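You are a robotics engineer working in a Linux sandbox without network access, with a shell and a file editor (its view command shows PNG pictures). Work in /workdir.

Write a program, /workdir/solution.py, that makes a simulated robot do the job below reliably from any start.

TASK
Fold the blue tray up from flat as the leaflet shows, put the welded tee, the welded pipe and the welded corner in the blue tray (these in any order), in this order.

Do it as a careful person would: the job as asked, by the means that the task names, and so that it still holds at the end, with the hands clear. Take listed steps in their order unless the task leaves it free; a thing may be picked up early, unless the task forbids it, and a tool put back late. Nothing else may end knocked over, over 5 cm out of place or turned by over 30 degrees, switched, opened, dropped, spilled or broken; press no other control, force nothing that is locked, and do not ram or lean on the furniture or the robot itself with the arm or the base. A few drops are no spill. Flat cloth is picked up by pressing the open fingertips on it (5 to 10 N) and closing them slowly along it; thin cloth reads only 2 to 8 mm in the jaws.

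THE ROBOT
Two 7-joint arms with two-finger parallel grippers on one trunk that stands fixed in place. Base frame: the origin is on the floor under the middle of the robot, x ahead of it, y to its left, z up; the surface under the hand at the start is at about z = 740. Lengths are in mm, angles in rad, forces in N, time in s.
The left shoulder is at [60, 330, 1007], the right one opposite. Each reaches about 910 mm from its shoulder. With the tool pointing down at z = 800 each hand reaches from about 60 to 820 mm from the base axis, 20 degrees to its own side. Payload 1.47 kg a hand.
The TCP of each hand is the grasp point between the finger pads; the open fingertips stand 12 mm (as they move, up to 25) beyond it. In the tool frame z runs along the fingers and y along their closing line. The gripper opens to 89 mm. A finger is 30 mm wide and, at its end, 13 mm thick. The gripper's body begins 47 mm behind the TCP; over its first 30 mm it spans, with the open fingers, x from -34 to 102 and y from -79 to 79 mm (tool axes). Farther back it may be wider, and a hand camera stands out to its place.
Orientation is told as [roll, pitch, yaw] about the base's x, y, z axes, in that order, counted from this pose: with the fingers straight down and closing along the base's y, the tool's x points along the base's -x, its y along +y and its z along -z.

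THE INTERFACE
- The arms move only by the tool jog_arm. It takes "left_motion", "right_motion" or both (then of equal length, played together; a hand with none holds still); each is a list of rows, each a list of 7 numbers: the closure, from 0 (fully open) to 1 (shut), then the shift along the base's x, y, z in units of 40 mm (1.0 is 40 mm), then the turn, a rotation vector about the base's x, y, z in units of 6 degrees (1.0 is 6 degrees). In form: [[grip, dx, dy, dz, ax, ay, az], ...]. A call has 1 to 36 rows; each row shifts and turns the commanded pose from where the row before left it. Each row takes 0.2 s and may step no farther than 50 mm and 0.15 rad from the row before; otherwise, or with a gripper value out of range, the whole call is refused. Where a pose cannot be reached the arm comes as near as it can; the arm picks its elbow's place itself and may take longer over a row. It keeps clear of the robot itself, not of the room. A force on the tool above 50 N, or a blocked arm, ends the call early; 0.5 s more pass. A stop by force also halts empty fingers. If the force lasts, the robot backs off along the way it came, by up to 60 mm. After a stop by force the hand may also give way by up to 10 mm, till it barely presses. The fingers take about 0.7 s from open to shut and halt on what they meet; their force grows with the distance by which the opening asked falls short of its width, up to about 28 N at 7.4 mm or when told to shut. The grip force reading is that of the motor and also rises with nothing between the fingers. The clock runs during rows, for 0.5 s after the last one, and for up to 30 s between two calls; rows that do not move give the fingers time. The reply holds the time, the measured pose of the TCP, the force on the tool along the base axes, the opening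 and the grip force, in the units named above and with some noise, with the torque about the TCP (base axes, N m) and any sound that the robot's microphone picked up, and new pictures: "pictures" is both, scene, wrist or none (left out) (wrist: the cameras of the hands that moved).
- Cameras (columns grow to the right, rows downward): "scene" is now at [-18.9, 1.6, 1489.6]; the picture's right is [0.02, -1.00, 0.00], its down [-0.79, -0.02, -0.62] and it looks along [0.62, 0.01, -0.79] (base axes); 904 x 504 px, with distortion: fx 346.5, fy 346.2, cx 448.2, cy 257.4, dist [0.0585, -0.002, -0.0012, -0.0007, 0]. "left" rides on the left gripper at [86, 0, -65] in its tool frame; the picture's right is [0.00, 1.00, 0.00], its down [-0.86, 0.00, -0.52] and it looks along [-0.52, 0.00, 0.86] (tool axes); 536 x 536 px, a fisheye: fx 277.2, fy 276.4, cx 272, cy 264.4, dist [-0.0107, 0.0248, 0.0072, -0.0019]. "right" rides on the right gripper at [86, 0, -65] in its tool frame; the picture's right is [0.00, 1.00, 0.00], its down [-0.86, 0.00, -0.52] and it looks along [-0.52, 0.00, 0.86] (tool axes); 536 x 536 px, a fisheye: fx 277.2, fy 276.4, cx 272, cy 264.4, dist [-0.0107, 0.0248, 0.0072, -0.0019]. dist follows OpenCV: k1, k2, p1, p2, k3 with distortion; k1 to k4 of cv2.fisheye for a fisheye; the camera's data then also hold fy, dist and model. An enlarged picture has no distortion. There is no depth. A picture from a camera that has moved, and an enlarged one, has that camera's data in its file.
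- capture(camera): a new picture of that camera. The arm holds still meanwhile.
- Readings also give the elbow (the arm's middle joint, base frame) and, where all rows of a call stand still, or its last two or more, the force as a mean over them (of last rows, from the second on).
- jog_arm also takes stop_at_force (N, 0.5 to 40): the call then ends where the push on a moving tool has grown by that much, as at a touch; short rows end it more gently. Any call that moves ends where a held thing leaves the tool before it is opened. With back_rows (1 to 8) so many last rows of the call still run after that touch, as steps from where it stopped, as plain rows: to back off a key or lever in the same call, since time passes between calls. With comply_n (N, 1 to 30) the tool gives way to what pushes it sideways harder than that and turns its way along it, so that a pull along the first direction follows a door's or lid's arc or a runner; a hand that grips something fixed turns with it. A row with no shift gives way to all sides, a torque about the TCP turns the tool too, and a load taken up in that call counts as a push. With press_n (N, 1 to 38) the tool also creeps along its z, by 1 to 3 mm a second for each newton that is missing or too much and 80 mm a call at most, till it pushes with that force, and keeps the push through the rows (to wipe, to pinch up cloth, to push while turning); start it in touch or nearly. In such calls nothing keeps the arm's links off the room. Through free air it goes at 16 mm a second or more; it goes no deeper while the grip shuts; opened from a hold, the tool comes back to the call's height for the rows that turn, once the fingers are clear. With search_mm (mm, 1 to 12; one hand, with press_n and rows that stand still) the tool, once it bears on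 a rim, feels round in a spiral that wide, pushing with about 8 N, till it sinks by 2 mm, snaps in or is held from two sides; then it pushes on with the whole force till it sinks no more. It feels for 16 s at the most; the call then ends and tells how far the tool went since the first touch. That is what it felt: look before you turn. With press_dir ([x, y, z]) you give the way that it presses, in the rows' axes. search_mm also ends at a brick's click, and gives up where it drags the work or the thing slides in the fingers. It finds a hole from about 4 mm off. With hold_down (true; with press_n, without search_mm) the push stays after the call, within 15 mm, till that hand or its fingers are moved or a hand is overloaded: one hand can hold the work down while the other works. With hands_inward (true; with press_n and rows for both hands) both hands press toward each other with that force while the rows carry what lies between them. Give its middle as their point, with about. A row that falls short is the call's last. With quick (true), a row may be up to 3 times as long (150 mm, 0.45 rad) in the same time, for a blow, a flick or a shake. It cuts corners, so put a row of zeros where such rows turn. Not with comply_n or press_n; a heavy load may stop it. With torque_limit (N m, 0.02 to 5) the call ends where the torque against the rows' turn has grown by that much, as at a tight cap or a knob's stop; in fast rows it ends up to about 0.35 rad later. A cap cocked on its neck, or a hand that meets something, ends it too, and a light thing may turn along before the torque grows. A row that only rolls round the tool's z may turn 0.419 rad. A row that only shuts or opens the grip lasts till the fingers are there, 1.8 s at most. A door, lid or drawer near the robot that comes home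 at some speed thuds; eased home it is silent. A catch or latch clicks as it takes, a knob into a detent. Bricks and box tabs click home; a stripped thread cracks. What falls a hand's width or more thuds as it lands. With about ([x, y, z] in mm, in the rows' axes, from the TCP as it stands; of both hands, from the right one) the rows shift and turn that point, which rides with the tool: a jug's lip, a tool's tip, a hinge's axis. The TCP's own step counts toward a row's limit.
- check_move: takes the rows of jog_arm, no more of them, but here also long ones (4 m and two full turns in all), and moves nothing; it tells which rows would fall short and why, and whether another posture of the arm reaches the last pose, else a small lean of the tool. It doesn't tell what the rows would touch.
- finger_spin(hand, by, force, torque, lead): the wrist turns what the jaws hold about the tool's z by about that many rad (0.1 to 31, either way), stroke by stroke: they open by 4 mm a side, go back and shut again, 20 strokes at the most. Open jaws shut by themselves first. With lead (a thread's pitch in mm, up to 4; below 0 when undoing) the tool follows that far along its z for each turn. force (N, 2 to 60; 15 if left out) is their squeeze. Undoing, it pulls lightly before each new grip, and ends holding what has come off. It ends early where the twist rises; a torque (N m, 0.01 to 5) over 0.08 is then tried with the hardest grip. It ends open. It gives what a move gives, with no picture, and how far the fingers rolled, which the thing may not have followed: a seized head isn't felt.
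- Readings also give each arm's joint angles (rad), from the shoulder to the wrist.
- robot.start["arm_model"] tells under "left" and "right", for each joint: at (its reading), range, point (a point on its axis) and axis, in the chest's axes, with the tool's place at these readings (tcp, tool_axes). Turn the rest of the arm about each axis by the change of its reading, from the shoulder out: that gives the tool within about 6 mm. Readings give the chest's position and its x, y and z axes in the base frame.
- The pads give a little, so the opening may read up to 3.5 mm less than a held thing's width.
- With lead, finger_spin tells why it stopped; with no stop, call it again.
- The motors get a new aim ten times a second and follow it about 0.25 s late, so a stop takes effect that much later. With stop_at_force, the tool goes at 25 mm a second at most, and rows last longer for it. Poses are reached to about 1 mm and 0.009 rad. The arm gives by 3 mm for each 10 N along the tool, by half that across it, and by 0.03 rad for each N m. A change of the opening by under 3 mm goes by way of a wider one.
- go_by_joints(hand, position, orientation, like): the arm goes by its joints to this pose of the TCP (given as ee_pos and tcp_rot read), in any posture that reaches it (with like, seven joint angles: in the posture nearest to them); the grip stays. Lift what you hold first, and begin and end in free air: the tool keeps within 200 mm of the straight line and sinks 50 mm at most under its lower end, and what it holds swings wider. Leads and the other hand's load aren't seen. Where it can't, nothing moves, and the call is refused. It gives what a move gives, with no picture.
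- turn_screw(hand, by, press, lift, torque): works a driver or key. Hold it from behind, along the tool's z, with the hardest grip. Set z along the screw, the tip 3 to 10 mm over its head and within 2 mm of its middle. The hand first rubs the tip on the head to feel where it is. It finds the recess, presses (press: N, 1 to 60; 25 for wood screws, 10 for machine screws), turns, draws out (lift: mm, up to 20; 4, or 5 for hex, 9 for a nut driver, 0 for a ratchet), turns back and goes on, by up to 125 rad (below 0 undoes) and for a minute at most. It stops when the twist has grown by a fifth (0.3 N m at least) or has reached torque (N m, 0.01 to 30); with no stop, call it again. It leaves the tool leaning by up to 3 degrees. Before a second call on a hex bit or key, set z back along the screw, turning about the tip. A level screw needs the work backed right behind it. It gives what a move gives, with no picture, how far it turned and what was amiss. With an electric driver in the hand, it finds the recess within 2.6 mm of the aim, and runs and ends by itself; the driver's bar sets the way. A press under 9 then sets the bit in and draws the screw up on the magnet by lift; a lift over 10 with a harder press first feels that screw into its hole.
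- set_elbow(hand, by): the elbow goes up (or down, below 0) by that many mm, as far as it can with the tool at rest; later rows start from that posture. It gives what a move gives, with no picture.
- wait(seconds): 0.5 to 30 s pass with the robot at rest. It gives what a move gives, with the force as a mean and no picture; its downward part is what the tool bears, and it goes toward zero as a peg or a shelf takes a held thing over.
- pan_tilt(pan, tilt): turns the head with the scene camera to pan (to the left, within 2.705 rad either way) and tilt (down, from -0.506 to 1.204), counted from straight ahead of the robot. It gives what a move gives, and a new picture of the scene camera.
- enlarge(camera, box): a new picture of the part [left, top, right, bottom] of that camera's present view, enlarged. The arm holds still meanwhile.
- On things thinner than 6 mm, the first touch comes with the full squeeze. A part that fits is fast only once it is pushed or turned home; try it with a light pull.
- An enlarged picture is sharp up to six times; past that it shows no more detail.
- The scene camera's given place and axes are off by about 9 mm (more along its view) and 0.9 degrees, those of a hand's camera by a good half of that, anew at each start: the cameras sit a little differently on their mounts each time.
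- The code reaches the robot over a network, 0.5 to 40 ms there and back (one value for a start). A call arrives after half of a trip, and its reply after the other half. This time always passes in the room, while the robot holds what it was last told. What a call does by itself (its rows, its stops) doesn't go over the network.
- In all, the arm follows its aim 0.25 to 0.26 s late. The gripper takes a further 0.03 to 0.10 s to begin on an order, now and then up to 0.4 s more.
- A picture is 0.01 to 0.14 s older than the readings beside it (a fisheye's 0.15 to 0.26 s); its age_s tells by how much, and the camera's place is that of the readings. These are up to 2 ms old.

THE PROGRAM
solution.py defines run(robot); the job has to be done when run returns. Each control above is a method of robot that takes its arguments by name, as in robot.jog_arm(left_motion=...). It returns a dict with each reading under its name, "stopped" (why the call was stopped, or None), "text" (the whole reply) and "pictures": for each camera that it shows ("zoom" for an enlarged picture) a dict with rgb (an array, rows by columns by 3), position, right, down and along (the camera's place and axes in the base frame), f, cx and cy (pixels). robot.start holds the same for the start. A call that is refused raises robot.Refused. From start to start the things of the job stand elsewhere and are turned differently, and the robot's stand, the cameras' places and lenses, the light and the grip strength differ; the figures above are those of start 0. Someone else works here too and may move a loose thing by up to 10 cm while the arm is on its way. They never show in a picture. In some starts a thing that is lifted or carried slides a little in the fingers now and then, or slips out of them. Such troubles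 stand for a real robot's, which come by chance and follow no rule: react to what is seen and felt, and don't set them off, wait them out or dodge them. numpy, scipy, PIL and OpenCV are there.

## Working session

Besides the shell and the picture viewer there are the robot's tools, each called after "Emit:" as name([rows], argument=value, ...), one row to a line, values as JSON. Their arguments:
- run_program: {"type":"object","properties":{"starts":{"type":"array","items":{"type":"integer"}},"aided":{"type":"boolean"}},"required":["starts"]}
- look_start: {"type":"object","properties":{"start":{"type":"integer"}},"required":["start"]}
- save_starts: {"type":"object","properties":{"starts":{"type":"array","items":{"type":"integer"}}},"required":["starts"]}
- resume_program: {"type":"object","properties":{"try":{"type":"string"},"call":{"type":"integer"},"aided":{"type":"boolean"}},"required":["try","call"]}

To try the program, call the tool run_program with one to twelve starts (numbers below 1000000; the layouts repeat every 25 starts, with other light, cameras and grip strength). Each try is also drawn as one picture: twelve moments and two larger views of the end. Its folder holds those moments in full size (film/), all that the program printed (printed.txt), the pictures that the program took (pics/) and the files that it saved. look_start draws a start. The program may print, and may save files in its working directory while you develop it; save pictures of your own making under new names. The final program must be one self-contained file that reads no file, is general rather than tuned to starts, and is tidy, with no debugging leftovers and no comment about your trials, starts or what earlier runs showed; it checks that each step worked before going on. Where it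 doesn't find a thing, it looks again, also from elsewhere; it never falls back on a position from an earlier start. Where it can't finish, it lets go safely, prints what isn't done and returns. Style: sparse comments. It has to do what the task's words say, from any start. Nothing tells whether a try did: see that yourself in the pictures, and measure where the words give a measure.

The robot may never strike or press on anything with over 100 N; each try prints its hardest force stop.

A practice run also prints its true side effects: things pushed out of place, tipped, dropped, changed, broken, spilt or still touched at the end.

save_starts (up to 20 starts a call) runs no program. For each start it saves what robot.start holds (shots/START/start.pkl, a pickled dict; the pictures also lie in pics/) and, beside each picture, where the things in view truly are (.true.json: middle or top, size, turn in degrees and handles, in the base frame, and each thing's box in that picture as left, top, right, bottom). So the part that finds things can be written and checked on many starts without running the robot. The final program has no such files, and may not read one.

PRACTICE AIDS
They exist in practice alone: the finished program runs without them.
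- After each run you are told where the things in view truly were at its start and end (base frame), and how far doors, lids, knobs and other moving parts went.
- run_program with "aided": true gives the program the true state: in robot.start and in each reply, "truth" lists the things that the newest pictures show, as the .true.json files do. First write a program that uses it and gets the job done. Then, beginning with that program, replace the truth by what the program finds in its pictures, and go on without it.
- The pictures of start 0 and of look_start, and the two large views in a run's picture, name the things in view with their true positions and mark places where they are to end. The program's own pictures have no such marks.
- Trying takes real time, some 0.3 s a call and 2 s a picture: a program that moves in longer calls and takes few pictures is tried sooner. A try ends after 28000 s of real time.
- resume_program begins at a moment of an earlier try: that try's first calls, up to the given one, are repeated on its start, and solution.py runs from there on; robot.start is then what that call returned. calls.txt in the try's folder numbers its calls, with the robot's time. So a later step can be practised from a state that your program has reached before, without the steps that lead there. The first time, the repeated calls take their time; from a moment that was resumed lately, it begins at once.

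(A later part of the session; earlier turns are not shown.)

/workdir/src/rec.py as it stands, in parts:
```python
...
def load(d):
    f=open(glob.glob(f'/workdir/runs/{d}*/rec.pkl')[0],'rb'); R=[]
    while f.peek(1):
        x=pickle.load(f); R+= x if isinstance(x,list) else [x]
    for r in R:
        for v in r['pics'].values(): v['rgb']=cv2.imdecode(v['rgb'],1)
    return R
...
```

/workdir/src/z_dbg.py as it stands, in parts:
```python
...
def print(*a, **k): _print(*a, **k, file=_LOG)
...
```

Emit:
run_program(starts=[4,9,22,0], aided=true)

```text
start 4: the program ran to its end; ended at 17 s after 9 calls; force stops 0; side effects: none; picture: runs/086_start4/film.png
truly, at the start (base frame, mm): blue tray middle [575.0, 10.0, 743.0], turned 139.0 degrees; welded tee middle [548.0, 291.0, 758.0], turned 26.0 degrees; blue tray inside top [573.0, 7.0, 745.0], turned 139.0 degrees; welded pipe middle [502.0, -254.0, 760.0], turned 11.0 degrees; welded corner middle [681.0, -272.0, 758.0], turned -160.0 degrees; blue tray right inner wall middle [417.0, 147.0, 743.0], turned to 0.2 degrees (shut 90.0, open 0.0); blue tray right wall top middle [443.0, 125.0, 743.0], turned to 0.0 degrees (shut 90.0, open 0.0); blue tray right outer wall middle [470.0, 102.0, 743.0], turned to -0.1 degrees (shut 90.0, open 0.0); blue tray right front ear middle [537.0, 172.0, 745.0], turned to -0.1 degrees (shut 90.0, open 0.0); blue tray right back ear middle [410.0, 26.0, 742.0], turned to 0.0 degrees (shut 90.0, open 0.0); blue tray back wall middle [511.0, -64.0, 742.0], turned to 1.4 degrees (shut 90.0, open 0.0); blue tray front wall middle [640.0, 84.0, 745.0], turned to -0.2 degrees (shut 90.0, open 0.0); blue tray left back ear middle [614.0, -151.0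, 742.0], turned to 0.5 degrees (shut 90.0, open 0.0); blue tray left outer wall middle [681.0, -82.0, 744.0], turned to 1.1 degrees (shut 90.0, open 0.0); blue tray left wall top middle [707.0, -105.0, 744.0], turned to 0.2 degrees (shut 90.0, open 0.0); blue tray left inner wall middle [733.0, -127.0, 745.0], turned to 0.1 degrees (shut 90.0, open 0.0)
truly, at the end (base frame, mm): blue tray middle [574.0, -1.0, 743.0], turned 142.0 degrees; welded tee middle [548.0, 291.0, 758.0], turned 26.0 degrees; blue tray inside top [572.0, -4.0, 745.0], turned 142.0 degrees; welded pipe middle [502.0, -254.0, 760.0], turned 11.0 degrees; welded corner middle [681.0, -272.0, 758.0], turned -160.0 degrees; long apron middle [554.0, -701.0, 767.0], turned 0.0 degrees; long apron middle [554.0, -747.0, 767.0], turned 0.0 degrees; blue tray right front ear middle [527.0, 158.0, 746.0], turned to -0.1 degrees (shut 90.0, open 0.0); blue tray right inner wall middle [409.0, 127.0, 744.0], turned to 0.1 degrees (shut 90.0, open 0.0); long rib middle [554.0, -793.0, 767.0], turned 0.0 degrees; blue tray left back ear middle [622.0, -160.0, 742.0], turned to 0.7 degrees (shut 90.0, open 0.0); blue tray right wall top middle [436.0, 106.0, 744.0], turned to -0.2 degrees (shut 90.0, open 0.0)
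truly, parts that move: blue tray right inner wall turns from 90 (shut) to 0 (open) degrees: 0.2 at the start, -0 to 0.2 on the way, 0.1 at the end; blue tray right wall top turns from 90 (shut) to 0 (open) degrees: 0 at the start, -0.3 to 0 on the way, -0.2 at the end; blue tray right outer wall turns from 90 (shut) to 0 (open) degrees: -0.1 at the start, -0.1 to 0 on the way, 0 at the end; blue tray right front ear turns from 90 (shut) to 0 (open) degrees: -0.1 at the start, -0.1 to -0.1 on the way, -0.1 at the end; blue tray right back ear turns from 90 (shut) to 0 (open) degrees: 0 at the start, 0 to 0 on the way, 0 at the end; blue tray back wall turns from 90 (shut) to 0 (open) degrees: 1.4 at the start, 1.4 to 1.5 on the way, 1.5 at the end; blue tray front wall turns from 90 (shut) to 0 (open) degrees: -0.2 at the start, -0.2 to -0.2 on the way, -0.2 at the end; blue tray left back ear turns from 90 (shut) to 0 (open) degrees: 0.5 at the start, 0.5 to 0.7 on the way, 0.7 at the end

start 9: the program ran to its end; ended at 20 s after 10 calls; force stops 0; side effects: none; picture: runs/086_start9/film.png
truly, at the start (base frame, mm): blue tray middle [564.0, 167.0, 742.0], turned -134.0 degrees; welded tee middle [512.0, 396.0, 758.0], turned -21.0 degrees; blue tray inside top [566.0, 165.0, 744.0], turned -134.0 degrees; welded pipe middle [649.0, -130.0, 760.0], turned -80.0 degrees; welded corner middle [604.0, -58.0, 758.0], turned -148.0 degrees; blue tray left front ear middle [588.0, 332.0, 742.0], turned to -0.0 degrees (shut 90.0, open 0.0); blue tray right inner wall middle [418.0, 17.0, 742.0], turned to -0.0 degrees (shut 90.0, open 0.0); blue tray front wall middle [493.0, 236.0, 742.0], turned to 0.8 degrees (shut 90.0, open 0.0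); blue tray right back ear middle [539.0, 3.0, 745.0], turned to -0.0 degrees (shut 90.0, open 0.0); blue tray right wall top middle [442.0, 42.0, 742.0], turned to -0.0 degrees (shut 90.0, open 0.0); blue tray right outer wall middle [466.0, 67.0, 742.0], turned to 0.1 degrees (shut 90.0, open 0.0); blue tray left outer wall middle [661.0, 268.0, 744.0], turned to 2.7 degrees (shut 90.0, open 0.0); blue tray left wall top middle [685.0, 293.0, 745.0], turned to -0.6 degrees (shut 90.0, open 0.0); blue tray left inner wall middle [709.0, 318.0, 746.0], turned to -1.3 degrees (shut 90.0, open 0.0); blue tray right front ear middle [400.0, 138.0, 742.0], turned to 0.4 degrees (shut 90.0, open 0.0); blue tray back wall middle [634.0, 99.0, 745.0], turned to 2.2 degrees (shut 90.0, open 0.0)
truly, at the end (base frame, mm): blue tray middle [564.0, 167.0, 742.0], turned -134.0 degrees; welded tee middle [512.0, 396.0, 758.0], turned -21.0 degrees; blue tray inside top [566.0, 165.0, 744.0], turned -134.0 degrees; welded pipe middle [649.0, -130.0, 760.0], turned -80.0 degrees; welded corner middle [604.0, -58.0, 758.0], turned -148.0 degrees; blue tray left front ear middle [588.0, 332.0, 742.0], turned to -0.0 degrees (shut 90.0, open 0.0); blue tray front wall middle [493.0, 236.0, 742.0], turned to 0.8 degrees (shut 90.0, open 0.0); blue tray left outer wall middle [661.0, 268.0, 744.0], turned to 2.7 degrees (shut 90.0, open 0.0); blue tray left wall top middle [685.0, 293.0, 745.0], turned to -0.6 degrees (shut 90.0, open 0.0); blue tray left inner wall middle [709.0, 318.0, 746.0], turned to -1.3 degrees (shut 90.0, open 0.0); long apron middle [604.0, -751.0, 767.0], turned 0.0 degrees; blue tray right front ear middle [400.0, 138.0, 742.0], turned to 0.4 degrees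 (shut 90.0, open 0.0); long apron middle [604.0, -797.0, 767.0], turned 0.0 degrees
truly, parts that move: blue tray left front ear turns from 90 (shut) to 0 (open) degrees: -0 at the start, -0 to -0 on the way, -0 at the end; blue tray right inner wall turns from 90 (shut) to 0 (open) degrees: -0 at the start, -0 to -0 on the way, -0 at the end; blue tray front wall turns from 90 (shut) to 0 (open) degrees: 0.8 at the start, 0.8 to 0.8 on the way, 0.8 at the end; blue tray right back ear turns from 90 (shut) to 0 (open) degrees: -0 at the start, -0 to -0 on the way, -0 at the end; blue tray right wall top turns from 90 (shut) to 0 (open) degrees: -0 at the start, -0 to -0 on the way, -0 at the end; blue tray right outer wall turns from 90 (shut) to 0 (open) degrees: 0.1 at the start, 0.1 to 0.1 on the way, 0.1 at the end; blue tray left outer wall turns from 90 (shut) to 0 (open) degrees: 2.7 at the start, 2.7 to 2.7 on the way, 2.7 at the end; blue tray left wall top turns from 90 (shut) to 0 (open) degrees: -0.6 at the start, -0.6 to -0.6 on the way, -0.6 at the end

start 22: the program ran to its end; ended at 19 s after 10 calls; force stops 0; side effects: none; picture: runs/086_start22/film.png
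truly, at the start (base frame, mm): blue tray middle [597.0, 22.0, 743.0], turned -138.0 degrees; welded tee middle [548.0, 405.0, 758.0], turned -66.0 degrees; blue tray inside top [599.0, 19.0, 745.0], turned -138.0 degrees; welded pipe middle [683.0, -272.0, 760.0], turned 153.0 degrees; welded corner middle [650.0, -200.0, 758.0], turned -83.0 degrees; blue tray left front ear middle [632.0, 184.0, 741.0], turned to 0.0 degrees (shut 90.0, open 0.0); blue tray front wall middle [531.0, 95.0, 741.0], turned to 1.6 degrees (shut 90.0, open 0.0); blue tray left outer wall middle [700.0, 116.0, 744.0], turned to 0.5 degrees (shut 90.0, open 0.0); blue tray left wall top middle [726.0, 139.0, 744.0], turned to 1.0 degrees (shut 90.0, open 0.0); blue tray left inner wall middle [752.0, 162.0, 746.0], turned to 1.0 degrees (shut 90.0, open 0.0); blue tray right front ear middle [432.0, 3.0, 742.0], turned to 0.1 degrees (shut 90.0, open 0.0); blue tray right inner wall middle [441.0, -118.0, 743.0], turned to 0.0 degrees (shut 90.0, open 0.0); blue tray left back ear middle [761.0, 41.0, 746.0], turned to 1.1 degrees (shut 90.0, open 0.0); blue tray right wall top middle [467.0, -95.0, 743.0], turned to 0.0 degrees (shut 90.0, open 0.0); blue tray back wall middle [662.0, -51.0, 746.0], turned to -1.0 degrees (shut 90.0, open 0.0); blue tray right outer wall middle [493.0, -72.0, 743.0], turned to -0.0 degrees (shut 90.0, open 0.0)
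truly, at the end (base frame, mm): blue tray middle [591.0, 27.0, 743.0], turned -140.0 degrees; welded tee middle [548.0, 405.0, 758.0], turned -66.0 degrees; blue tray inside top [594.0, 24.0, 745.0], turned -140.0 degrees; welded pipe middle [683.0, -272.0, 760.0], turned 153.0 degrees; welded corner middle [650.0, -200.0, 758.0], turned -83.0 degrees; long apron middle [604.0, -651.0, 767.0], turned 0.0 degrees; long apron middle [604.0, -697.0, 767.0], turned 0.0 degrees; long rib middle [604.0, -743.0, 767.0], turned 0.0 degrees; blue tray left front ear middle [632.0, 188.0, 742.0], turned to 0.0 degrees (shut 90.0, open 0.0); blue tray right back ear middle [550.0, -134.0, 745.0], turned to -0.0 degrees (shut 90.0, open 0.0); long rib middle [604.0, -789.0, 767.0], turned 0.0 degrees; blue tray right inner wall middle [431.0, -108.0, 743.0], turned to 0.0 degrees (shut 90.0, open 0.0); blue tray front wall middle [528.0, 102.0, 742.0], turned to 1.3 degrees (shut 90.0, open 0.0)
truly, parts that move: blue tray left front ear turns from 90 (shut) to 0 (open) degrees: 0 at the start, 0 to 0 on the way, 0 at the end; blue tray front wall turns from 90 (shut) to 0 (open) degrees: 1.6 at the start, 1.3 to 1.6 on the way, 1.3 at the end; blue tray left outer wall turns from 90 (shut) to 0 (open) degrees: 0.5 at the start, 0.5 to 0.5 on the way, 0.5 at the end; blue tray left wall top turns from 90 (shut) to 0 (open) degrees: 1 at the start, 0.9 to 1 on the way, 0.9 at the end; blue tray left inner wall turns from 90 (shut) to 0 (open) degrees: 1 at the start, 1 to 1 on the way, 1 at the end; blue tray right front ear turns from 90 (shut) to 0 (open) degrees: 0.1 at the start, 0 to 0.1 on the way, 0 at the end; blue tray right inner wall turns from 90 (shut) to 0 (open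) degrees: 0 at the start, 0 to 0 on the way, 0 at the end; blue tray left back ear turns from 90 (shut) to 0 (open) degrees: 1.1 at the start, 1.1 to 1.1 on the way, 1.1 at the end

start 0: the program ran to its end; ended at 18 s after 10 calls; force stops 0; side effects: none; picture: runs/086_start0/film.png
truly, at the start (base frame, mm): blue tray middle [618.0, -36.0, 743.0], turned 74.0 degrees; welded tee middle [564.0, 298.0, 758.0], turned 31.0 degrees; blue tray inside top [614.0, -35.0, 744.0], turned 74.0 degrees; welded pipe middle [548.0, -401.0, 760.0], turned -156.0 degrees; welded corner middle [609.0, -439.0, 758.0], turned -97.0 degrees; blue tray right back ear middle [562.0, 120.0, 742.0], turned to 0.4 degrees (shut 90.0, open 0.0); blue tray back wall middle [524.0, -9.0, 742.0], turned to 0.0 degrees (shut 90.0, open 0.0); blue tray right outer wall middle [656.0, 99.0, 742.0], turned to 0.2 degrees (shut 90.0, open 0.0); blue tray right wall top middle [666.0, 133.0, 742.0], turned to 0.0 degrees (shut 90.0, open 0.0); blue tray left back ear middle [488.0, -139.0, 743.0], turned to -0.0 degrees (shut 90.0, open 0.0); blue tray right inner wall middle [675.0, 166.0, 742.0], turned to 0.0 degrees (shut 90.0, open 0.0); blue tray left inner wall middle [561.0, -237.0, 744.0], turned to -0.0 degrees (shut 90.0, open 0.0); blue tray left outer wall middle [580.0, -171.0, 744.0], turned to -0.3 degrees (shut 90.0, open 0.0); blue tray right front ear middle [748.0, 68.0, 743.0], turned to 1.5 degrees (shut 90.0, open 0.0); blue tray left wall top middle [571.0, -204.0, 744.0], turned to -0.0 degrees (shut 90.0, open 0.0); blue tray front wall middle [713.0, -62.0, 743.0], turned to 0.3 degrees (shut 90.0, open 0.0)
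truly, at the end (base frame, mm): blue tray middle [618.0, -36.0, 743.0], turned 74.0 degrees; welded tee middle [564.0, 298.0, 758.0], turned 31.0 degrees; blue tray inside top [614.0, -35.0, 744.0], turned 74.0 degrees; welded pipe middle [548.0, -401.0, 760.0], turned -156.0 degrees; welded corner middle [609.0, -439.0, 758.0], turned -97.0 degrees; blue tray left inner wall middle [561.0, -237.0, 744.0], turned to -0.0 degrees (shut 90.0, open 0.0); blue tray left wall top middle [571.0, -204.0, 744.0], turned to -0.0 degrees (shut 90.0, open 0.0); long apron middle [604.0, -751.0, 767.0], turned 0.0 degrees; blue tray left outer wall middle [580.0, -171.0, 744.0], turned to -0.3 degrees (shut 90.0, open 0.0); blue tray left back ear middle [488.0, -139.0, 743.0], turned to -0.0 degrees (shut 90.0, open 0.0); blue tray left front ear middle [675.0, -192.0, 744.0], turned to -0.0 degrees (shut 90.0, open 0.0); long apron middle [604.0, -797.0, 767.0], turned 0.0 degrees; blue tray right back ear middle [562.0, 120.0, 742.0], turned to 0.4 degrees (shut 90.0, open 0.0)
truly, parts that move: blue tray right back ear turns from 90 (shut) to 0 (open) degrees: 0.4 at the start, 0.4 to 0.4 on the way, 0.4 at the end; blue tray back wall turns from 90 (shut) to 0 (open) degrees: 0 at the start, 0 to 0 on the way, 0 at the end; blue tray right outer wall turns from 90 (shut) to 0 (open) degrees: 0.2 at the start, 0.2 to 0.2 on the way, 0.2 at the end; blue tray right wall top turns from 90 (shut) to 0 (open) degrees: 0 at the start, 0 to 0 on the way, 0 at the end; blue tray left back ear turns from 90 (shut) to 0 (open) degrees: -0 at the start, -0 to -0 on the way, -0 at the end; blue tray right inner wall turns from 90 (shut) to 0 (open) degrees: 0 at the start, 0 to 0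 on the way, 0 at the end; blue tray left inner wall turns from 90 (shut) to 0 (open) degrees: -0 at the start, -0 to -0 on the way, -0 at the end; blue tray left outer wall turns from 90 (shut) to 0 (open) degrees: -0.3 at the start, -0.3 to -0.3 on the way, -0.3 at the end
```

```bash
cd /workdir; for s in 4 9 22 0; do echo "--- $s"; cat runs/086_start$s/log.txt; cat runs/086_start$s/printed.txt | tail -12; done
```

```text
--- 4
  File "solution.py", line 1719, in truth_now
    return true_tray(), true_leaflet()
                        ~~~~~~~~~~~~^^
  File "solution.py", line 1706, in true_leaflet
    t = TRUTH['leaflet']; yaw = wrap(t['yaw'] + 90, 180)
        ~~~~~^^^^^^^^^^^
KeyError: 'leaflet'


--- 9
  File "solution.py", line 1719, in truth_now
    return true_tray(), true_leaflet()
                        ~~~~~~~~~~~~^^
  File "solution.py", line 1706, in true_leaflet
    t = TRUTH['leaflet']; yaw = wrap(t['yaw'] + 90, 180)
        ~~~~~^^^^^^^^^^^
KeyError: 'leaflet'


--- 22
  File "solution.py", line 1719, in truth_now
    return true_tray(), true_leaflet()
                        ~~~~~~~~~~~~^^
  File "solution.py", line 1706, in true_leaflet
    t = TRUTH['leaflet']; yaw = wrap(t['yaw'] + 90, 180)
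        ~~~~~^^^^^^^^^^^
KeyError: 'leaflet'


--- 0
  File "solution.py", line 1719, in truth_now
    return true_tray(), true_leaflet()
                        ~~~~~~~~~~~~^^
  File "solution.py", line 1706, in true_leaflet
    t = TRUTH['leaflet']; yaw = wrap(t['yaw'] + 90, 180)
        ~~~~~^^^^^^^^^^^
KeyError: 'leaflet'
```

```bash
cd /workdir; cat dev/x_run_081.py; cat src/y_truth.py; grep -n "class Table" -A75 src/c_see.py
```

```text
LEAN, PULL, ROUND = 20, 33, 150
def WATCH_TUG(arms, hook, fence, tag):
    arms.call('capture', camera='scene') if 0 else None
    f0 = {h: arms.force(h) for h in HANDS}; st = dict(arms.state); R = arms.robot.capture(camera='scene'); _note(R)
    t = true_tray(); l = true_leaflet() if 'leaflet' in TRUTH else None
    H = t.local(hook.where()); H[1] = abs(H[1]) - SLOT_Y
    print(arms.n, tag[0], 't=%.0f' % arms.state['clock'], 'hook', np.round(hook.where()[:2]).astype(int), H, np.round(hook.force()).astype(int), 'tq %.1f' % arms.state[hook.hand + '_torque'][2], 'dy %.1f' % wrap(heading(hook.rot[:, 1]) - t.yaw, 180),
          'f', np.round(fence.where() - (0, 0, 740)).astype(int), np.round(fence.force()).astype(int), '| T %d %d %d' % (*t.centre[:2], t.yaw),
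          *(['L %d %d %d' % (*l.centre[:2], l.yaw)] + ['%s:%.0f' % (n[0][0], p[:, 0].max()) for n, p in overlaps(t, l).items()] if l else []))
_fs = find_slots
def find_slots(view, tray, end):
    cv2.imwrite('slots_%d.png' % JOB[0].arms.n, view.picture['rgb'][..., ::-1])
    r = _fs(view, tray, end); t = true_tray()
    print('   slots error', t.local(r.at(0, SLOT_Y * end, 0)), '%.1f' % wrap(r.yaw - t.yaw, 180)); return r
def MAIN(robot):
    job = Job(robot); arms = job.arms; home = None; tray = None
    arms.rest(*HANDS); job.eyes.turn_head(0, 0.9)
    for k in range(2):
        arms.rest(*HANDS)
        tray = job.eyes.search(Tray(0, 0, 0))
        view = job.eyes.wide(); table = Table(view); tray = fit_tray(climb(tray, [view], (8, 4, 2)), [view]); l = table.leaflet; home = home or l
        print(show(tray)[:20], l.centre, l.yaw, 'deep', under(tray, l, 150)[:, 0].max()); rel(arms)
        if not len(under(tray, l)): break
        job.attempt(tug, arms, job.eyes, tray, table, home)
    arms.rest(*HANDS); rel(arms, 'end')
    topview(job, 'top1.png')


def true_tray(T=None):
    T = T or TRUTH
    b = T['blue tray']; t = Tray(*b['centre'][:2], wrap(b['yaw'] - 90, 180))
    for n, v in T.items():
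        if 'now' not in v or not n.startswith(('left', 'right', 'front', 'back')): continue
        e = 1 if n.startswith('left') else -1; s = 1 if 'back' in n else -1
        if abs(wrap(b['yaw'] + 90 - t.yaw)) > 90: e, s = -e, -s
        k = ('ear', s, e) if 'ear' in n else ('outer', e) if 'outer' in n else ('inner', e) if 'inner' in n else ('strip', e) if 'top' in n else ('wall', s)
        t.bend[k] = v['now']
    return t
def show(t):
    b = t.bend
    return '%.1f %.1f %.1f W %.0f %.0f E+ %.0f %.0f E- %.0f %.0f F+ %.0f %.0f %.0f F- %.0f %.0f %.0f' % (*t.centre[:2], t.yaw, b['wall', 1], b['wall', -1], b['ear', 1, 1], b['ear', -1, 1], b['ear', 1, -1], b['ear', -1, -1], *[b[n, e] for e in SIGNS for n in ('outer', 'strip', 'inner')])
233:class Table:
234-    """The table top's outline and the leaflet on it, from a wide view."""
235-
236-    def __init__(self, view):
237-        grid = np.stack(np.meshgrid(np.arange(240, 1000, 2.0), np.arange(-700, 700, 2.0), TABLE), axis=-1)[:, :, 0]
238-        pixels = view.project(grid)
239-        self.outline = cv2.convexHull(np.float32(grid[patches(view.read(view.classes['wood'], pixels) > 0, 0.2)][:, :2]))
240-        on_top = cv2.fillConvexPoly(np.zeros(grid.shape[:2], np.uint8), np.int32((self.outline - grid[0, 0, :2]) / 2), 1)
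241-        paper = grid[patches((view.read(view.classes['paper'], pixels) > 0) & (on_top > 0), 1)]
242-        self.leaflet = None
243-        if len(paper) > 2000:
244-            def foot(yaw):
245-                local = paper @ rz(yaw)
246-                return local[local[:, 0] < np.percentile(local[:, 0], 0.1) + 8]
247-
248-            yaw = max(np.arange(-45, 45, 0.5), key=lambda a: len(foot(a)))
249-            local = foot(yaw)
250-            self.leaflet = Leaflet(*(rz(yaw) @ vec(local[:, 0].min(), (local[:, 1].min() + local[:, 1].max()) / 2, 0))[:2], yaw)
251-
252-    def margin(self, point):
253-        """How far inside the table's edge a point lies."""
254-        return cv2.pointPolygonTest(self.outline, (float(point[0]), float(point[1])), True)
255-
256-    def front(self, y):
257-        return next(x for x in range(240, 1000) if self.margin((x, y)) > 0)
258-
259-    def blobs(self, view, known):
260-        """The places on the table where a view shows steel that no known thing accounts for, the largest first."""
261-        size = np.ones([int(7 / view.grain) | 1] * 2)
262-        hidden = cv2.dilate(view.silhouette([solid for thing in known for solid in thing.solids()]), size)
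263-        mask = cv2.morphologyEx(np.uint8((view.areas['steel'] > 0) & (hidden == 0)), cv2.MORPH_OPEN, size)
264-        _, _, stats, middles = cv2.connectedComponentsWithStats(mask)
265-        areas = stats[:, cv2.CC_STAT_AREA] * view.grain ** 2
266-        places = [view.ground(middles[i] / view.shrink, 18) for i in np.argsort(-areas) if i and 100 < areas[i] < 12000]
267-        return [place for place in places if self.margin(place) > 5]
```

```bash
cd /workdir; ls runs | tail -40; ls shots | head -50; ls runs/086_start4/pics; for s in 0 4 9 22 17 19 8 18; do echo $s; grep -l leaflet shots/$s/pics/*.true.json 2>/dev/null; done
```

```text
078_start8
078_start9
079_start0
079_start4
079_start8
079_start9
080_start0
080_start4
080_start8
080_start9
081_start0
081_start4
081_start8
081_start9
082_start12
082_start14
082_start15
082_start16
082_start17
082_start18
082_start19
082_start20
082_start21
082_start22
082_start23
083_start0
083_start18
083_start19
084_start17
084_start19
084_start21
084_start22
084_start4
084_start8
085_start21
085_start3
086_start0
086_start22
086_start4
086_start9
0
1
10
11
2
3
4
5
6
7
8
9
000_left.json
000_left.png
000_right.json
000_right.png
000_scene.json
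000_scene.png
007_scene.json
007_scene.png
008_zoom.json
008_zoom.png
009_zoom.json
009_zoom.png
010_zoom.json
010_zoom.png
011_zoom.json
011_zoom.png
0
4
9
22
17
19
8
18
```

```bash
cd /workdir; for s in 0 4 8 9; do echo "-- $s"; head -5 runs/081_start$s/log.txt; done; for d in runs/084_* runs/085_* runs/083_*; do echo $d; head -3 $d/log.txt; done; ls shots/4 shots/4/pics; python3 -c "
import json;d=json.load(open('shots/4/pics/000_scene.true.json'));print(type(d)); print([t['name'] for t in (d if isinstance(d,list) else d['things'])])"; grep -rl leaflet shots/*/pics/*.json | head
```

```text
-- 0
617.5 -43.1 -16.2 W  [ 750.4 -103.9  740. ] -1.0 deep 23.211110789561623
9  t=13 l [439.7 460.2 260. ] [0 0 1] r [ 439.9 -460.2  260.2] [ 0  0 -1] | T 618 -36 -16
>> 9 tug
  > 10 right hand out of reach, approached as far as the arm can: row 8 (row 8: joint 2, 7 at its end (1 is at the shoulder); short by 20.0 mm and 0.122 rad)
tug: out of reach
-- 4
559.7 -13.3 51.9 W - [752.5 -28.1 740. ] 8.0 deep 18.17112405755592
8  t=11 l [439.8 460.  260. ] [0 0 0] r [ 440.1 -460.1  259.9] [1 1 0] | T 575 -1 52
>> 8 tug
   slots error [-11.3 103.7   0. ] -1.3
   slots error [-11.6 103.4   0. ] -1.3
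-- 8
566.8 87.2 60.6 W -1 [722.6  -0.2 740. ] 1.5 deep 80.56170773413352
8  t=12 l [440.1 459.9 260. ] [0 0 0] r [ 440.5 -459.7  260.4] [0 0 0] | T 574 90 62
>> 8 tug
   slots error [ 4.3 96.2  0. ] -1.4
   slots error [ 5.6 92.   0. ] -1.2
-- 9
562.3 148.4 -45.4 W  [747.9  79.3 740. ] 5.0 deep 41.560332659583345
9  t=16 l [440.2 459.7 259.9] [1 0 1] r [ 439.6 -459.9  259.9] [ 0  0 -1] | T 564 167 -44
>> 9 tug
   slots error [   2.  -105.3    0. ] -0.1
   slots error [   1.7 -106.3    0. ] 0.9
runs/084_start17
7  t=13 l [440.2 459.7 260.3] [0 0 1] r [ 439.9 -460.1  259.9] [ 0  1 -1] | T 648 -38 2
9  t=14 l [440.2 459.8 260.3] [0 1 0] r [ 439.9 -460.1  259.9] [0 0 1] | T 648 -38 2
12  t=46 l [440.2 459.7 260.3] [-1  0  1] r [ 439.9 -460.1  259.9] [ 0  0 -1] | T 648 -38 2
runs/084_start19
7  t=13 l [440.2 459.9 259.8] [1 0 0] r [ 439.8 -459.6  260.1] [0 0 0] | T 665 -17 2
9  t=14 l [440.2 459.9 259.8] [0 0 0] r [ 439.8 -459.6  260.1] [ 0  0 -1] | T 665 -17 2
12  t=46 l [440.2 459.9 259.8] [0 0 0] r [ 439.8 -459.6  260.1] [0 0 0] | T 665 -17 2
runs/084_start21
6  t=9 l [440.1 459.9 260.1] [0 0 0] r [ 439.9 -460.   260.3] [0 0 0] | T 600 113 -70 L 743 -13 -2 | e11:49 o1:38 s1:43 i1:97
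8  t=11 l [440.1 459.9 260.1] [ 0  0 -1] r [ 439.9 -460.   260.3] [0 0 0] | T 600 113 -70 L 743 -13 -2 | e11:49 o1:38 s1:43 i1:97
11  t=42 l [440.1 459.9 260.1] [-1  0 -1] r [ 439.9 -460.1  260.3] [ 0 -1  0] | T 600 114 -70 L 743 -13 -2 | e11:49 o1:38 s1:43 i1:97
runs/084_start22
7  t=15 l [439.8 460.  259.8] [0 0 0] r [ 440.  -460.2  260.2] [0 0 0] | T 592 26 -49
9  t=16 l [439.8 460.  259.8] [1 1 0] r [ 440.  -460.2  260.2] [0 0 0] | T 592 26 -50
12  t=48 l [439.8 460.  259.8] [0 0 0] r [ 440.  -460.2  260.2] [0 0 0] | T 588 33 -52
runs/084_start4
6  t=11 l [439.9 460.  260. ] [0 0 0] r [ 440.1 -460.1  259.9] [1 1 0] | T 575 3 51
8  t=13 l [439.9 460.  260. ] [-1 -1  1] r [ 440.1 -460.1  259.9] [ 0 -1  0] | T 575 2 51
11  t=45 l [439.9 460.  260. ] [0 0 0] r [ 440.1 -460.2  259.9] [ 0 -1  0] | T 574 -19 57
runs/084_start8
6  t=12 l [440.4 460.1 260.1] [ 0  0 -1] r [ 440.  -459.9  259.7] [0 0 0] | T 580 92 62
8  t=13 l [440.4 460.1 260.1] [ 0  0 -1] r [ 440.  -459.9  259.7] [ 1  0 -1] | T 579 92 62
11  t=45 l [440.4 460.1 260.1] [0 1 0] r [ 440.  -459.9  259.7] [0 1 1] | T 550 86 62
runs/085_start21
6  t=10 l [440.  459.8 260.2] [0 0 0] r [ 440.1 -460.2  260. ] [0 0 0] | T 600 113 -70 L 743 -13 -2 | e11:49 o1:38 s1:43 i1:97
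     blue tray [600.0, 113.0, 743.0] [740.0, 746.0] 1
     leaflet [837.0, -17.0, 873.0] [740.0, 1005.0] 0
runs/085_start3
7  t=15 l [439.8 459.9 259.7] [0 0 0] r [ 439.7 -460.   260.1] [-1  0  0] | T 519 -134 86 L 698 -149 -4 | s-1:0 i-1:59
     blue tray [519.0, -134.0, 742.0] [740.0, 743.0] 0
     leaflet [792.0, -156.0, 873.0] [740.0, 1005.0] 0
runs/083_start0
7  t=13 l [439.7 460.3 260.1] [0 1 0] r [ 439.9 -460.   259.9] [-1  0  0] | T 618 -36 -16
     blue tray [618.0, -36.0, 743.0] [740.0, 745.0] 0
         ~~~~~~~~~~~~~~^^^^^^^
runs/083_start18
6  t=8 l [440.1 460.  260.1] [ 1  0 -1] r [ 439.7 -460.1  260. ] [-1  0  1] | T 551 49 -59 L 726 -123 8 | e11:47 o1:35 s1:40 i1:46
     blue tray [551.0, 49.0, 742.0] [740.0, 744.0] 1
     leaflet [820.0, -110.0, 873.0] [740.0, 1005.0] 0
runs/083_start19
7  t=12 l [440.2 460.  259.8] [0 0 1] r [ 440.3 -460.   259.9] [ 0  0 -1] | T 665 -17 2
     blue tray [665.0, -17.0, 742.0] [740.0, 744.0] 0
         ~~~~~~~~~~~~~~^^^^^^^
shots/4:
pics
start.pkl

shots/4/pics:
000_left.json
000_left.png
000_left.true.json
000_right.json
000_right.png
000_right.true.json
000_scene.json
000_scene.png
000_scene.true.json
<class 'dict'>
['blue tray', 'welded tee', 'blue tray inside', 'welded pipe', 'welded corner', 'blue tray right inner wall', 'blue tray right wall top', 'blue tray right outer wall', 'blue tray right front ear', 'blue tray right back ear', 'blue tray back wall', 'blue tray front wall', 'blue tray left back ear', 'blue tray left outer wall', 'blue tray left wall top', 'blue tray left inner wall']
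shots/3/pics/000_left.true.json
shots/3/pics/000_right.true.json
shots/3/pics/000_scene.true.json
```

View /workdir/runs/086_start4/pics/010_zoom.png

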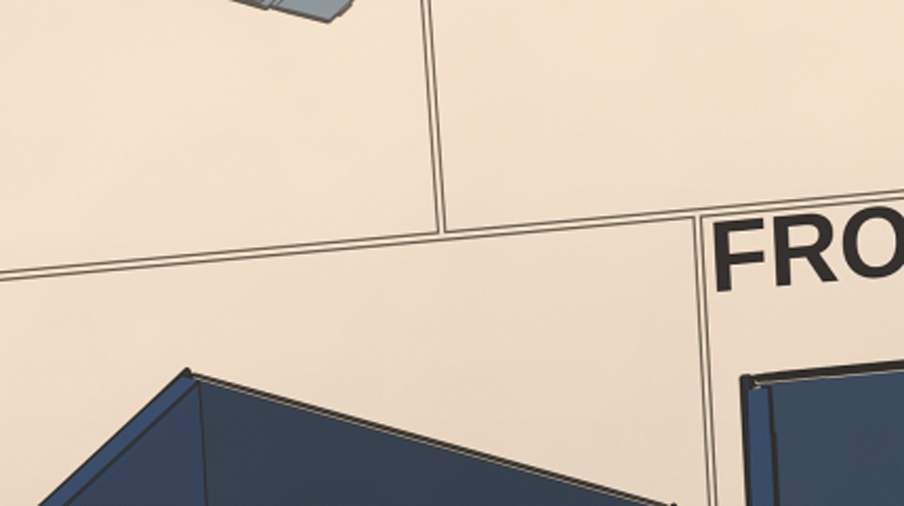

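```bash
cd /workdir/src; sed -n 1,160p c_see.py; cat x_job.py | head -70
```

```text
CAMERAS = ('scene', *HANDS)


def camera_axes(picture):
    return np.array([picture[key] for key in ('right', 'down', 'along')])


class View:
    """An undistorted picture of the place round a point, corrected by its camera's error: a turn and a shift."""

    def __init__(self, camera, picture, error, point, grain):
        self.camera, self.picture, self.grain = camera, picture, grain
        self.correct(error)
        self.pixel = (point - self.place) @ self.axes[2] / picture['f']
        self.shrink = self.pixel / grain
        rgb = cv2.GaussianBlur(picture['rgb'].astype(np.float32), (0, 0), 0.8)
        self.light = rgb.sum(axis=2) + 30
        self.tint = rgb[..., 2] - rgb[..., 0]
        self.blue = self.tint / self.light
        hue = self.tint / (self.light - 20)
        grey = (hue - min(np.percentile(hue, 15), -0.12) - 0.058) / 0.04
        self.bright = self.light / np.percentile(self.light[hue <= np.percentile(hue, 30)], 70)
        self.classes = {'blue': (self.blue - 0.1) / 0.05,
                        'wood': np.minimum(-grey, (self.bright - 0.66) / 0.1),
                        'paper': np.minimum(grey, (self.bright - 0.8) / 0.1),
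                        'steel': np.minimum(np.minimum(grey, (0.15 - hue) / 0.03), (0.95 - self.bright) / 0.1)}
        self.areas = {name: cv2.resize(np.clip(self.classes[name], -1, 1), None, None, self.shrink, self.shrink,
                                       cv2.INTER_AREA) for name in ('blue', 'steel')}

    def correct(self, error):
        self.axes = turn(np.radians(error[:3])) @ camera_axes(self.picture)
        self.place = self.picture['position'] + error[3:] @ self.axes

    def project(self, points):
        local = (points - self.place) @ self.axes.T
        centre = self.picture['cx'], self.picture['cy']
        return local[..., :2] / np.maximum(local[..., 2:], 1) * self.picture['f'] + centre

    def ground(self, pixel, height):
        """The point that a pixel shows, at that height over the table."""
        ray = vec(*(vec(*pixel) - (self.picture['cx'], self.picture['cy'])), self.picture['f']) @ self.axes
        return self.place + ray * (TABLE + height - self.place[2]) / ray[2]

    def silhouette(self, solids):
        mask = np.zeros(self.areas['blue'].shape, np.uint8)
        for solid in solids:
            corners = np.int32(np.clip((self.project(solid) + 0.5) * self.shrink - 0.5, -3000, 3000) * 16)
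            cv2.fillConvexPoly(mask, cv2.convexHull(corners), 1, shift=4)
        return mask

    @staticmethod
    def read(image, pixels):
        """The image at these pixels, NaN outside it."""
        values = map_coordinates(image, [pixels[..., 1].ravel(), pixels[..., 0].ravel()], order=1, cval=np.nan)
        return values.reshape(pixels.shape[:-1])


def rim_points(view, frames, names):
    """The rims of the faces that the panels turn to a camera: points, and the ways that their sides run and face."""
    points, runs, outs = [], [], []
    for name in names:
        (origin, axes), samples = frames[name], RIMS[name[0]]
        face = np.sign((view.place - origin) @ axes[2]) * CARD / 2
        points.append(origin + samples[:, :2] @ axes[:2] + face * axes[2])
        runs.append(samples[:, 2:] @ axes[:2])
        outs.append(samples[:, 2:] @ [-axes[1], axes[0]])
    return np.vstack(points), np.vstack(runs), np.vstack(outs)


def visible_rims(view, frames, names):
    """The rim points' pixels, their outward normals in the picture, and which of them no other panel hides."""
    points, runs, outs = rim_points(view, frames, names)
    pixels = view.project(points)
    normals = (view.project(points + runs) - pixels)[:, ::-1] * (1, -1)
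    normals /= norm(normals)[:, None] + 1e-9
    across = np.sum(normals * (view.project(points + outs) - pixels), axis=1) * view.pixel
    seen = np.abs(across) > 0.15
    for name, (origin, axes) in frames.items():
        eye, local = axes @ (view.place - origin), (points - origin) @ axes.T
        share = local[:, 2] / (local[:, 2] - eye[2] + 1e-9)
        hit = local[:, :2] + share[:, None] * (eye[:2] - local[:, :2])
        outline = np.array(OUTLINES[name[0]])
        seen &= ~((share > 0) & (share < 1) & np.all((hit > outline.min(0)) & (hit < outline.max(0)), axis=1))
    return pixels, normals * np.sign(across)[:, None], seen


def match_edges(tray, view, reach):
    """For the visible rim points, where the blue ends within so many mm: indices, pixels and normals."""
    frames = tray.panels()
    pixels, normals, seen = visible_rims(view, frames, frames)
    span = int(reach / view.pixel) + 2
    steps = np.arange(-span, span + 1.0)
    probes = pixels[:, None] + steps[:, None] * normals[:, None]
    blue, tint = np.clip(view.read(view.blue, probes), -0.05, 0.3), view.read(view.tint, probes)
    drop, slope = np.nan_to_num(blue[:, :-2] - blue[:, 2:]), np.nan_to_num(tint[:, :-2] - tint[:, 2:])
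    best = np.argmax((drop * np.abs(slope))[:, 1:-1] * (1 - 0.5 * np.abs(steps[2:-2]) / span), axis=1) + 1
    before, peak, after = (slope[np.arange(len(drop)), best + i] for i in (-1, 0, 1))
    offset = steps[best + 1] + np.clip(0.5 * (before - after) / np.minimum(before - 2 * peak + after, -1e-6), -1, 1)
    found = np.flatnonzero(seen & (drop.max(axis=1) > 0.05) & (peak > 0))
    return found, (pixels + offset[:, None] * normals)[found], normals[found]


def fit_tray(tray, views, errors=None, reaches=(6, 3, 1.5)):
    """Draws the model's rims onto the pictures' edges. Given the mounts' errors, it corrects those too."""
    cameras = list(errors or ())

    def apply(values):
        for view in views if errors else ():
            view.correct(values[3 + len(CREASES):].reshape(-1, 6)[cameras.index(view.camera)])
        return tray.shifted(values[:3]).bent(dict(zip(CREASES, values[3:])))

    def misfit(values):
        frames = apply(values).panels()
        gaps = [np.sum((view.project(rim_points(view, frames, frames)[0][found]) - pixels) * normals, axis=1) * view.pixel
                for view, (found, pixels, normals) in zip(views, matches)]
        return np.r_[np.arcsinh(np.hstack(gaps) / (0.25 * reach)), (values - prior) / spread]

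    prior = np.r_[0, 0, 0, [tray.bend[c] for c in CREASES], np.zeros(6 * len(cameras))]
    bends = [0.01 if c in tray.hidden() else 3 if c[0] == 'strip' else 8 for c in CREASES]
    spread = np.r_[50, 50, 20, bends, [0.6, 0.6, 0.6, 4, 4, 4] * len(cameras)]
    values = np.r_[prior[:3 + len(CREASES)], np.ravel([errors[c] for c in cameras])]
    for reach in reaches:
        matches = [match_edges(apply(values), view, reach) for view in views]
        values = least_squares(misfit, values, x_scale=spread, max_nfev=5).x
    for camera, error in zip(cameras, values[3 + len(CREASES):].reshape(-1, 6)):
        errors[camera] = error
    return apply(values)


def likeness(thing, views):
    """The area of the thing's own colour that its model covers, less the other area that it covers."""
    solids = thing.solids()
    return sum(cv2.sumElems(v.areas[thing.colour] * v.silhouette(solids))[0] * v.grain ** 2 for v in views)


def coverage(thing, views):
    """The share of the model's picture that has the thing's colour."""
    return np.mean(np.hstack([v.areas[thing.colour][v.silhouette(thing.solids()) > 0] > 0 for v in views] + [False]))


def climb(thing, views, sizes):
    """Shifts and turns a model, by steps of these sizes, till it fits best."""
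    best, steps = likeness(thing, views), np.diag([1, 1, 57 / thing.radius])
    for size in sizes:
        before = None
        while best != before:
            before = best
            for step in size * np.vstack([steps, -steps]):
                other = thing.shifted(step)
                score = likeness(other, views)
                if score > best:
                    thing, best = other, score
    return thing


def edge_evidence(tray, views, ear):
    """How many of an ear's free rim points lie on an edge of any kind, less a share of those that don't."""
    frames, evidence = tray.panels(), 0

_zoom = Eyes.zoom
def _zoom2(s, cam, pts, grain=2.0):
    v = _zoom(s, cam, pts, grain); s.arms.state['errors'] = dict(s.errors); record('zoom', s.arms, {cam: v.picture}); return v
Eyes.zoom = _zoom2
def sp(p): return '%s/%s(%.0f %.0f %.0f)' % (p.name, p.roll, *p.centre[:2], p.yaw)
def _wrap(cls, name, after):
    f = getattr(cls, name)
    def g(s, *a, **k):
        r = f(s, *a, **k); after(s, r, *a); return r
    g.__name__ = name; setattr(cls, name, g)
_wrap(Job, 'look', lambda s, r: print(s.arms.n, show(s.tray), ('| ' + show(true_tray())) if TRUTH else ''))
_wrap(Job, 'survey', lambda s, r: print('   parts', *[sp(p) for p in s.parts], 'front', s.table.front(40), 'leaflet %.0f %.0f %.1f' % (*s.table.leaflet.centre[:2], s.table.leaflet.yaw) if s.table.leaflet else None))
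_wrap(Job, 'check_inside', lambda s, r: print('   inside', *[sp(p) for p in s.inside]))
_wrap(Eyes, 'calibrate', lambda s, r, t: print('   cal', {k: np.round(v, 2).tolist() for k, v in s.errors.items()}))
_att = Job.attempt
def _att2(s, step, *a):
    print('>>', s.arms.n, step.__name__, *[sp(x) if isinstance(x, Part) else x for x in a if isinstance(x, (str, int, Part, list))]); return _att(s, step, *a)
Job.attempt = _att2
_pick = pick
def pick(arms, hand, g):
    print('   pick', hand, sp(g.part), 'yaw %.0f lean %.0f w %.0f' % (g.yaw, g.lean, g.width)); _pick(arms, hand, g); print('   width', arms.width(hand))
_bring = bring
def bring(arms, hand, g, goal, floor):
    print('   to', sp(goal)); _bring(arms, hand, g, goal, floor)
_run = run
def run(robot):
    import traceback, sys
    try: (MAIN or _run)(robot)
    except Exception: print(*traceback.format_exc().split('\n')[-8:], sep='\n')
    _print(open('log.txt').read()[-200:].split('\n')[-2])
MAIN = None
def resumed(robot, err, tray=None):
    s = robot.start
    r = robot.jog_arm(pictures='both', **{h + '_motion': [[closure(s[h + '_gripper_width']), 0, 0, 0, 0, 0, 0]] for h in HANDS})
    s.update(r); job = Job(robot)
    job.eyes.errors.update({k: np.array(v) for k, v in err.items()})
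    if tray:
        x, y, yaw, *b = tray
        keys = [('wall', 1), ('wall', -1), ('ear', 1, 1), ('ear', -1, 1), ('ear', 1, -1), ('ear', -1, -1)] + [(n, e) for e in SIGNS for n in ('outer', 'strip', 'inner')]
        job.tray = Tray(x, y, yaw).bent(dict(zip(keys, b)))
    return job
SNAPS = []
def snap(job, pts, cams=('scene',), margin=60):
    for c in cams: SNAPS.append(job.eyes.around(c, pts, margin).picture['rgb'])
def sheet(cols=4, w=400, name='sheet.png'):
    ims = [cv2.resize(i, (w, w * 3 // 4), interpolation=cv2.INTER_AREA) for i in SNAPS]
    ims += [ims[0] * 0] * (-len(ims) % cols)
    cv2.imwrite(name, np.vstack([np.hstack(ims[k:k + cols]) for k in range(0, len(ims), cols)])[..., ::-1])
WATCH = []; WHOLE = True
_mv = Arms.move
def _mv2(s, h, *way, **kw):
    if not WATCH or h != WATCH[0]: return _mv(s, h, *way, **kw)
    r = True
    for w in ([way] if WHOLE else [[x] for x in way]):
        r = _mv(s, h, *w, **kw)
        if w[0] is STILL[0] or s.pose(h)[0][2] > 860: continue
        s.call('capture', camera='scene'); e = SIDE[h]
        if TRUTH:
            b = true_tray()
            print('   ', s.n, len(SNAPS), 'p', s.pose(h)[0] - (0, 0, 740), s.force(h), 'w', s.width(h), '%.0f %.0f %.0f |' % (b.bend['outer', e], b.bend['strip', e], b.flap(e)), ' '.join('%.0f' % b.bend[k] for k in (('ear', 1, e), ('ear', -1, e), ('wall', 1), ('wall', -1))), '| %d %d %d' % (*b.centre[:2], b.yaw))
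        if len(WATCH) > 1: WATCH[1]()
    return r
Arms.move = _mv2
_TR = open('trace.txt', 'w', buffering=1)
_call3 = Arms.call
def _call4(s, control, **a):
    r = _call3(s, control, **a)
    if control != 'enlarge' and 'left_ee_pos' in r:
        _print(s.n, control[:4], *['%s %s %s w%.1f' % (h[0], s.pose(h)[0] - (0, 0, 740), s.force(h), s.width(h)) for h in HANDS], '|', *[np.round(s.state[h + '_joint angles'], 1) for h in HANDS], file=_TR)
```

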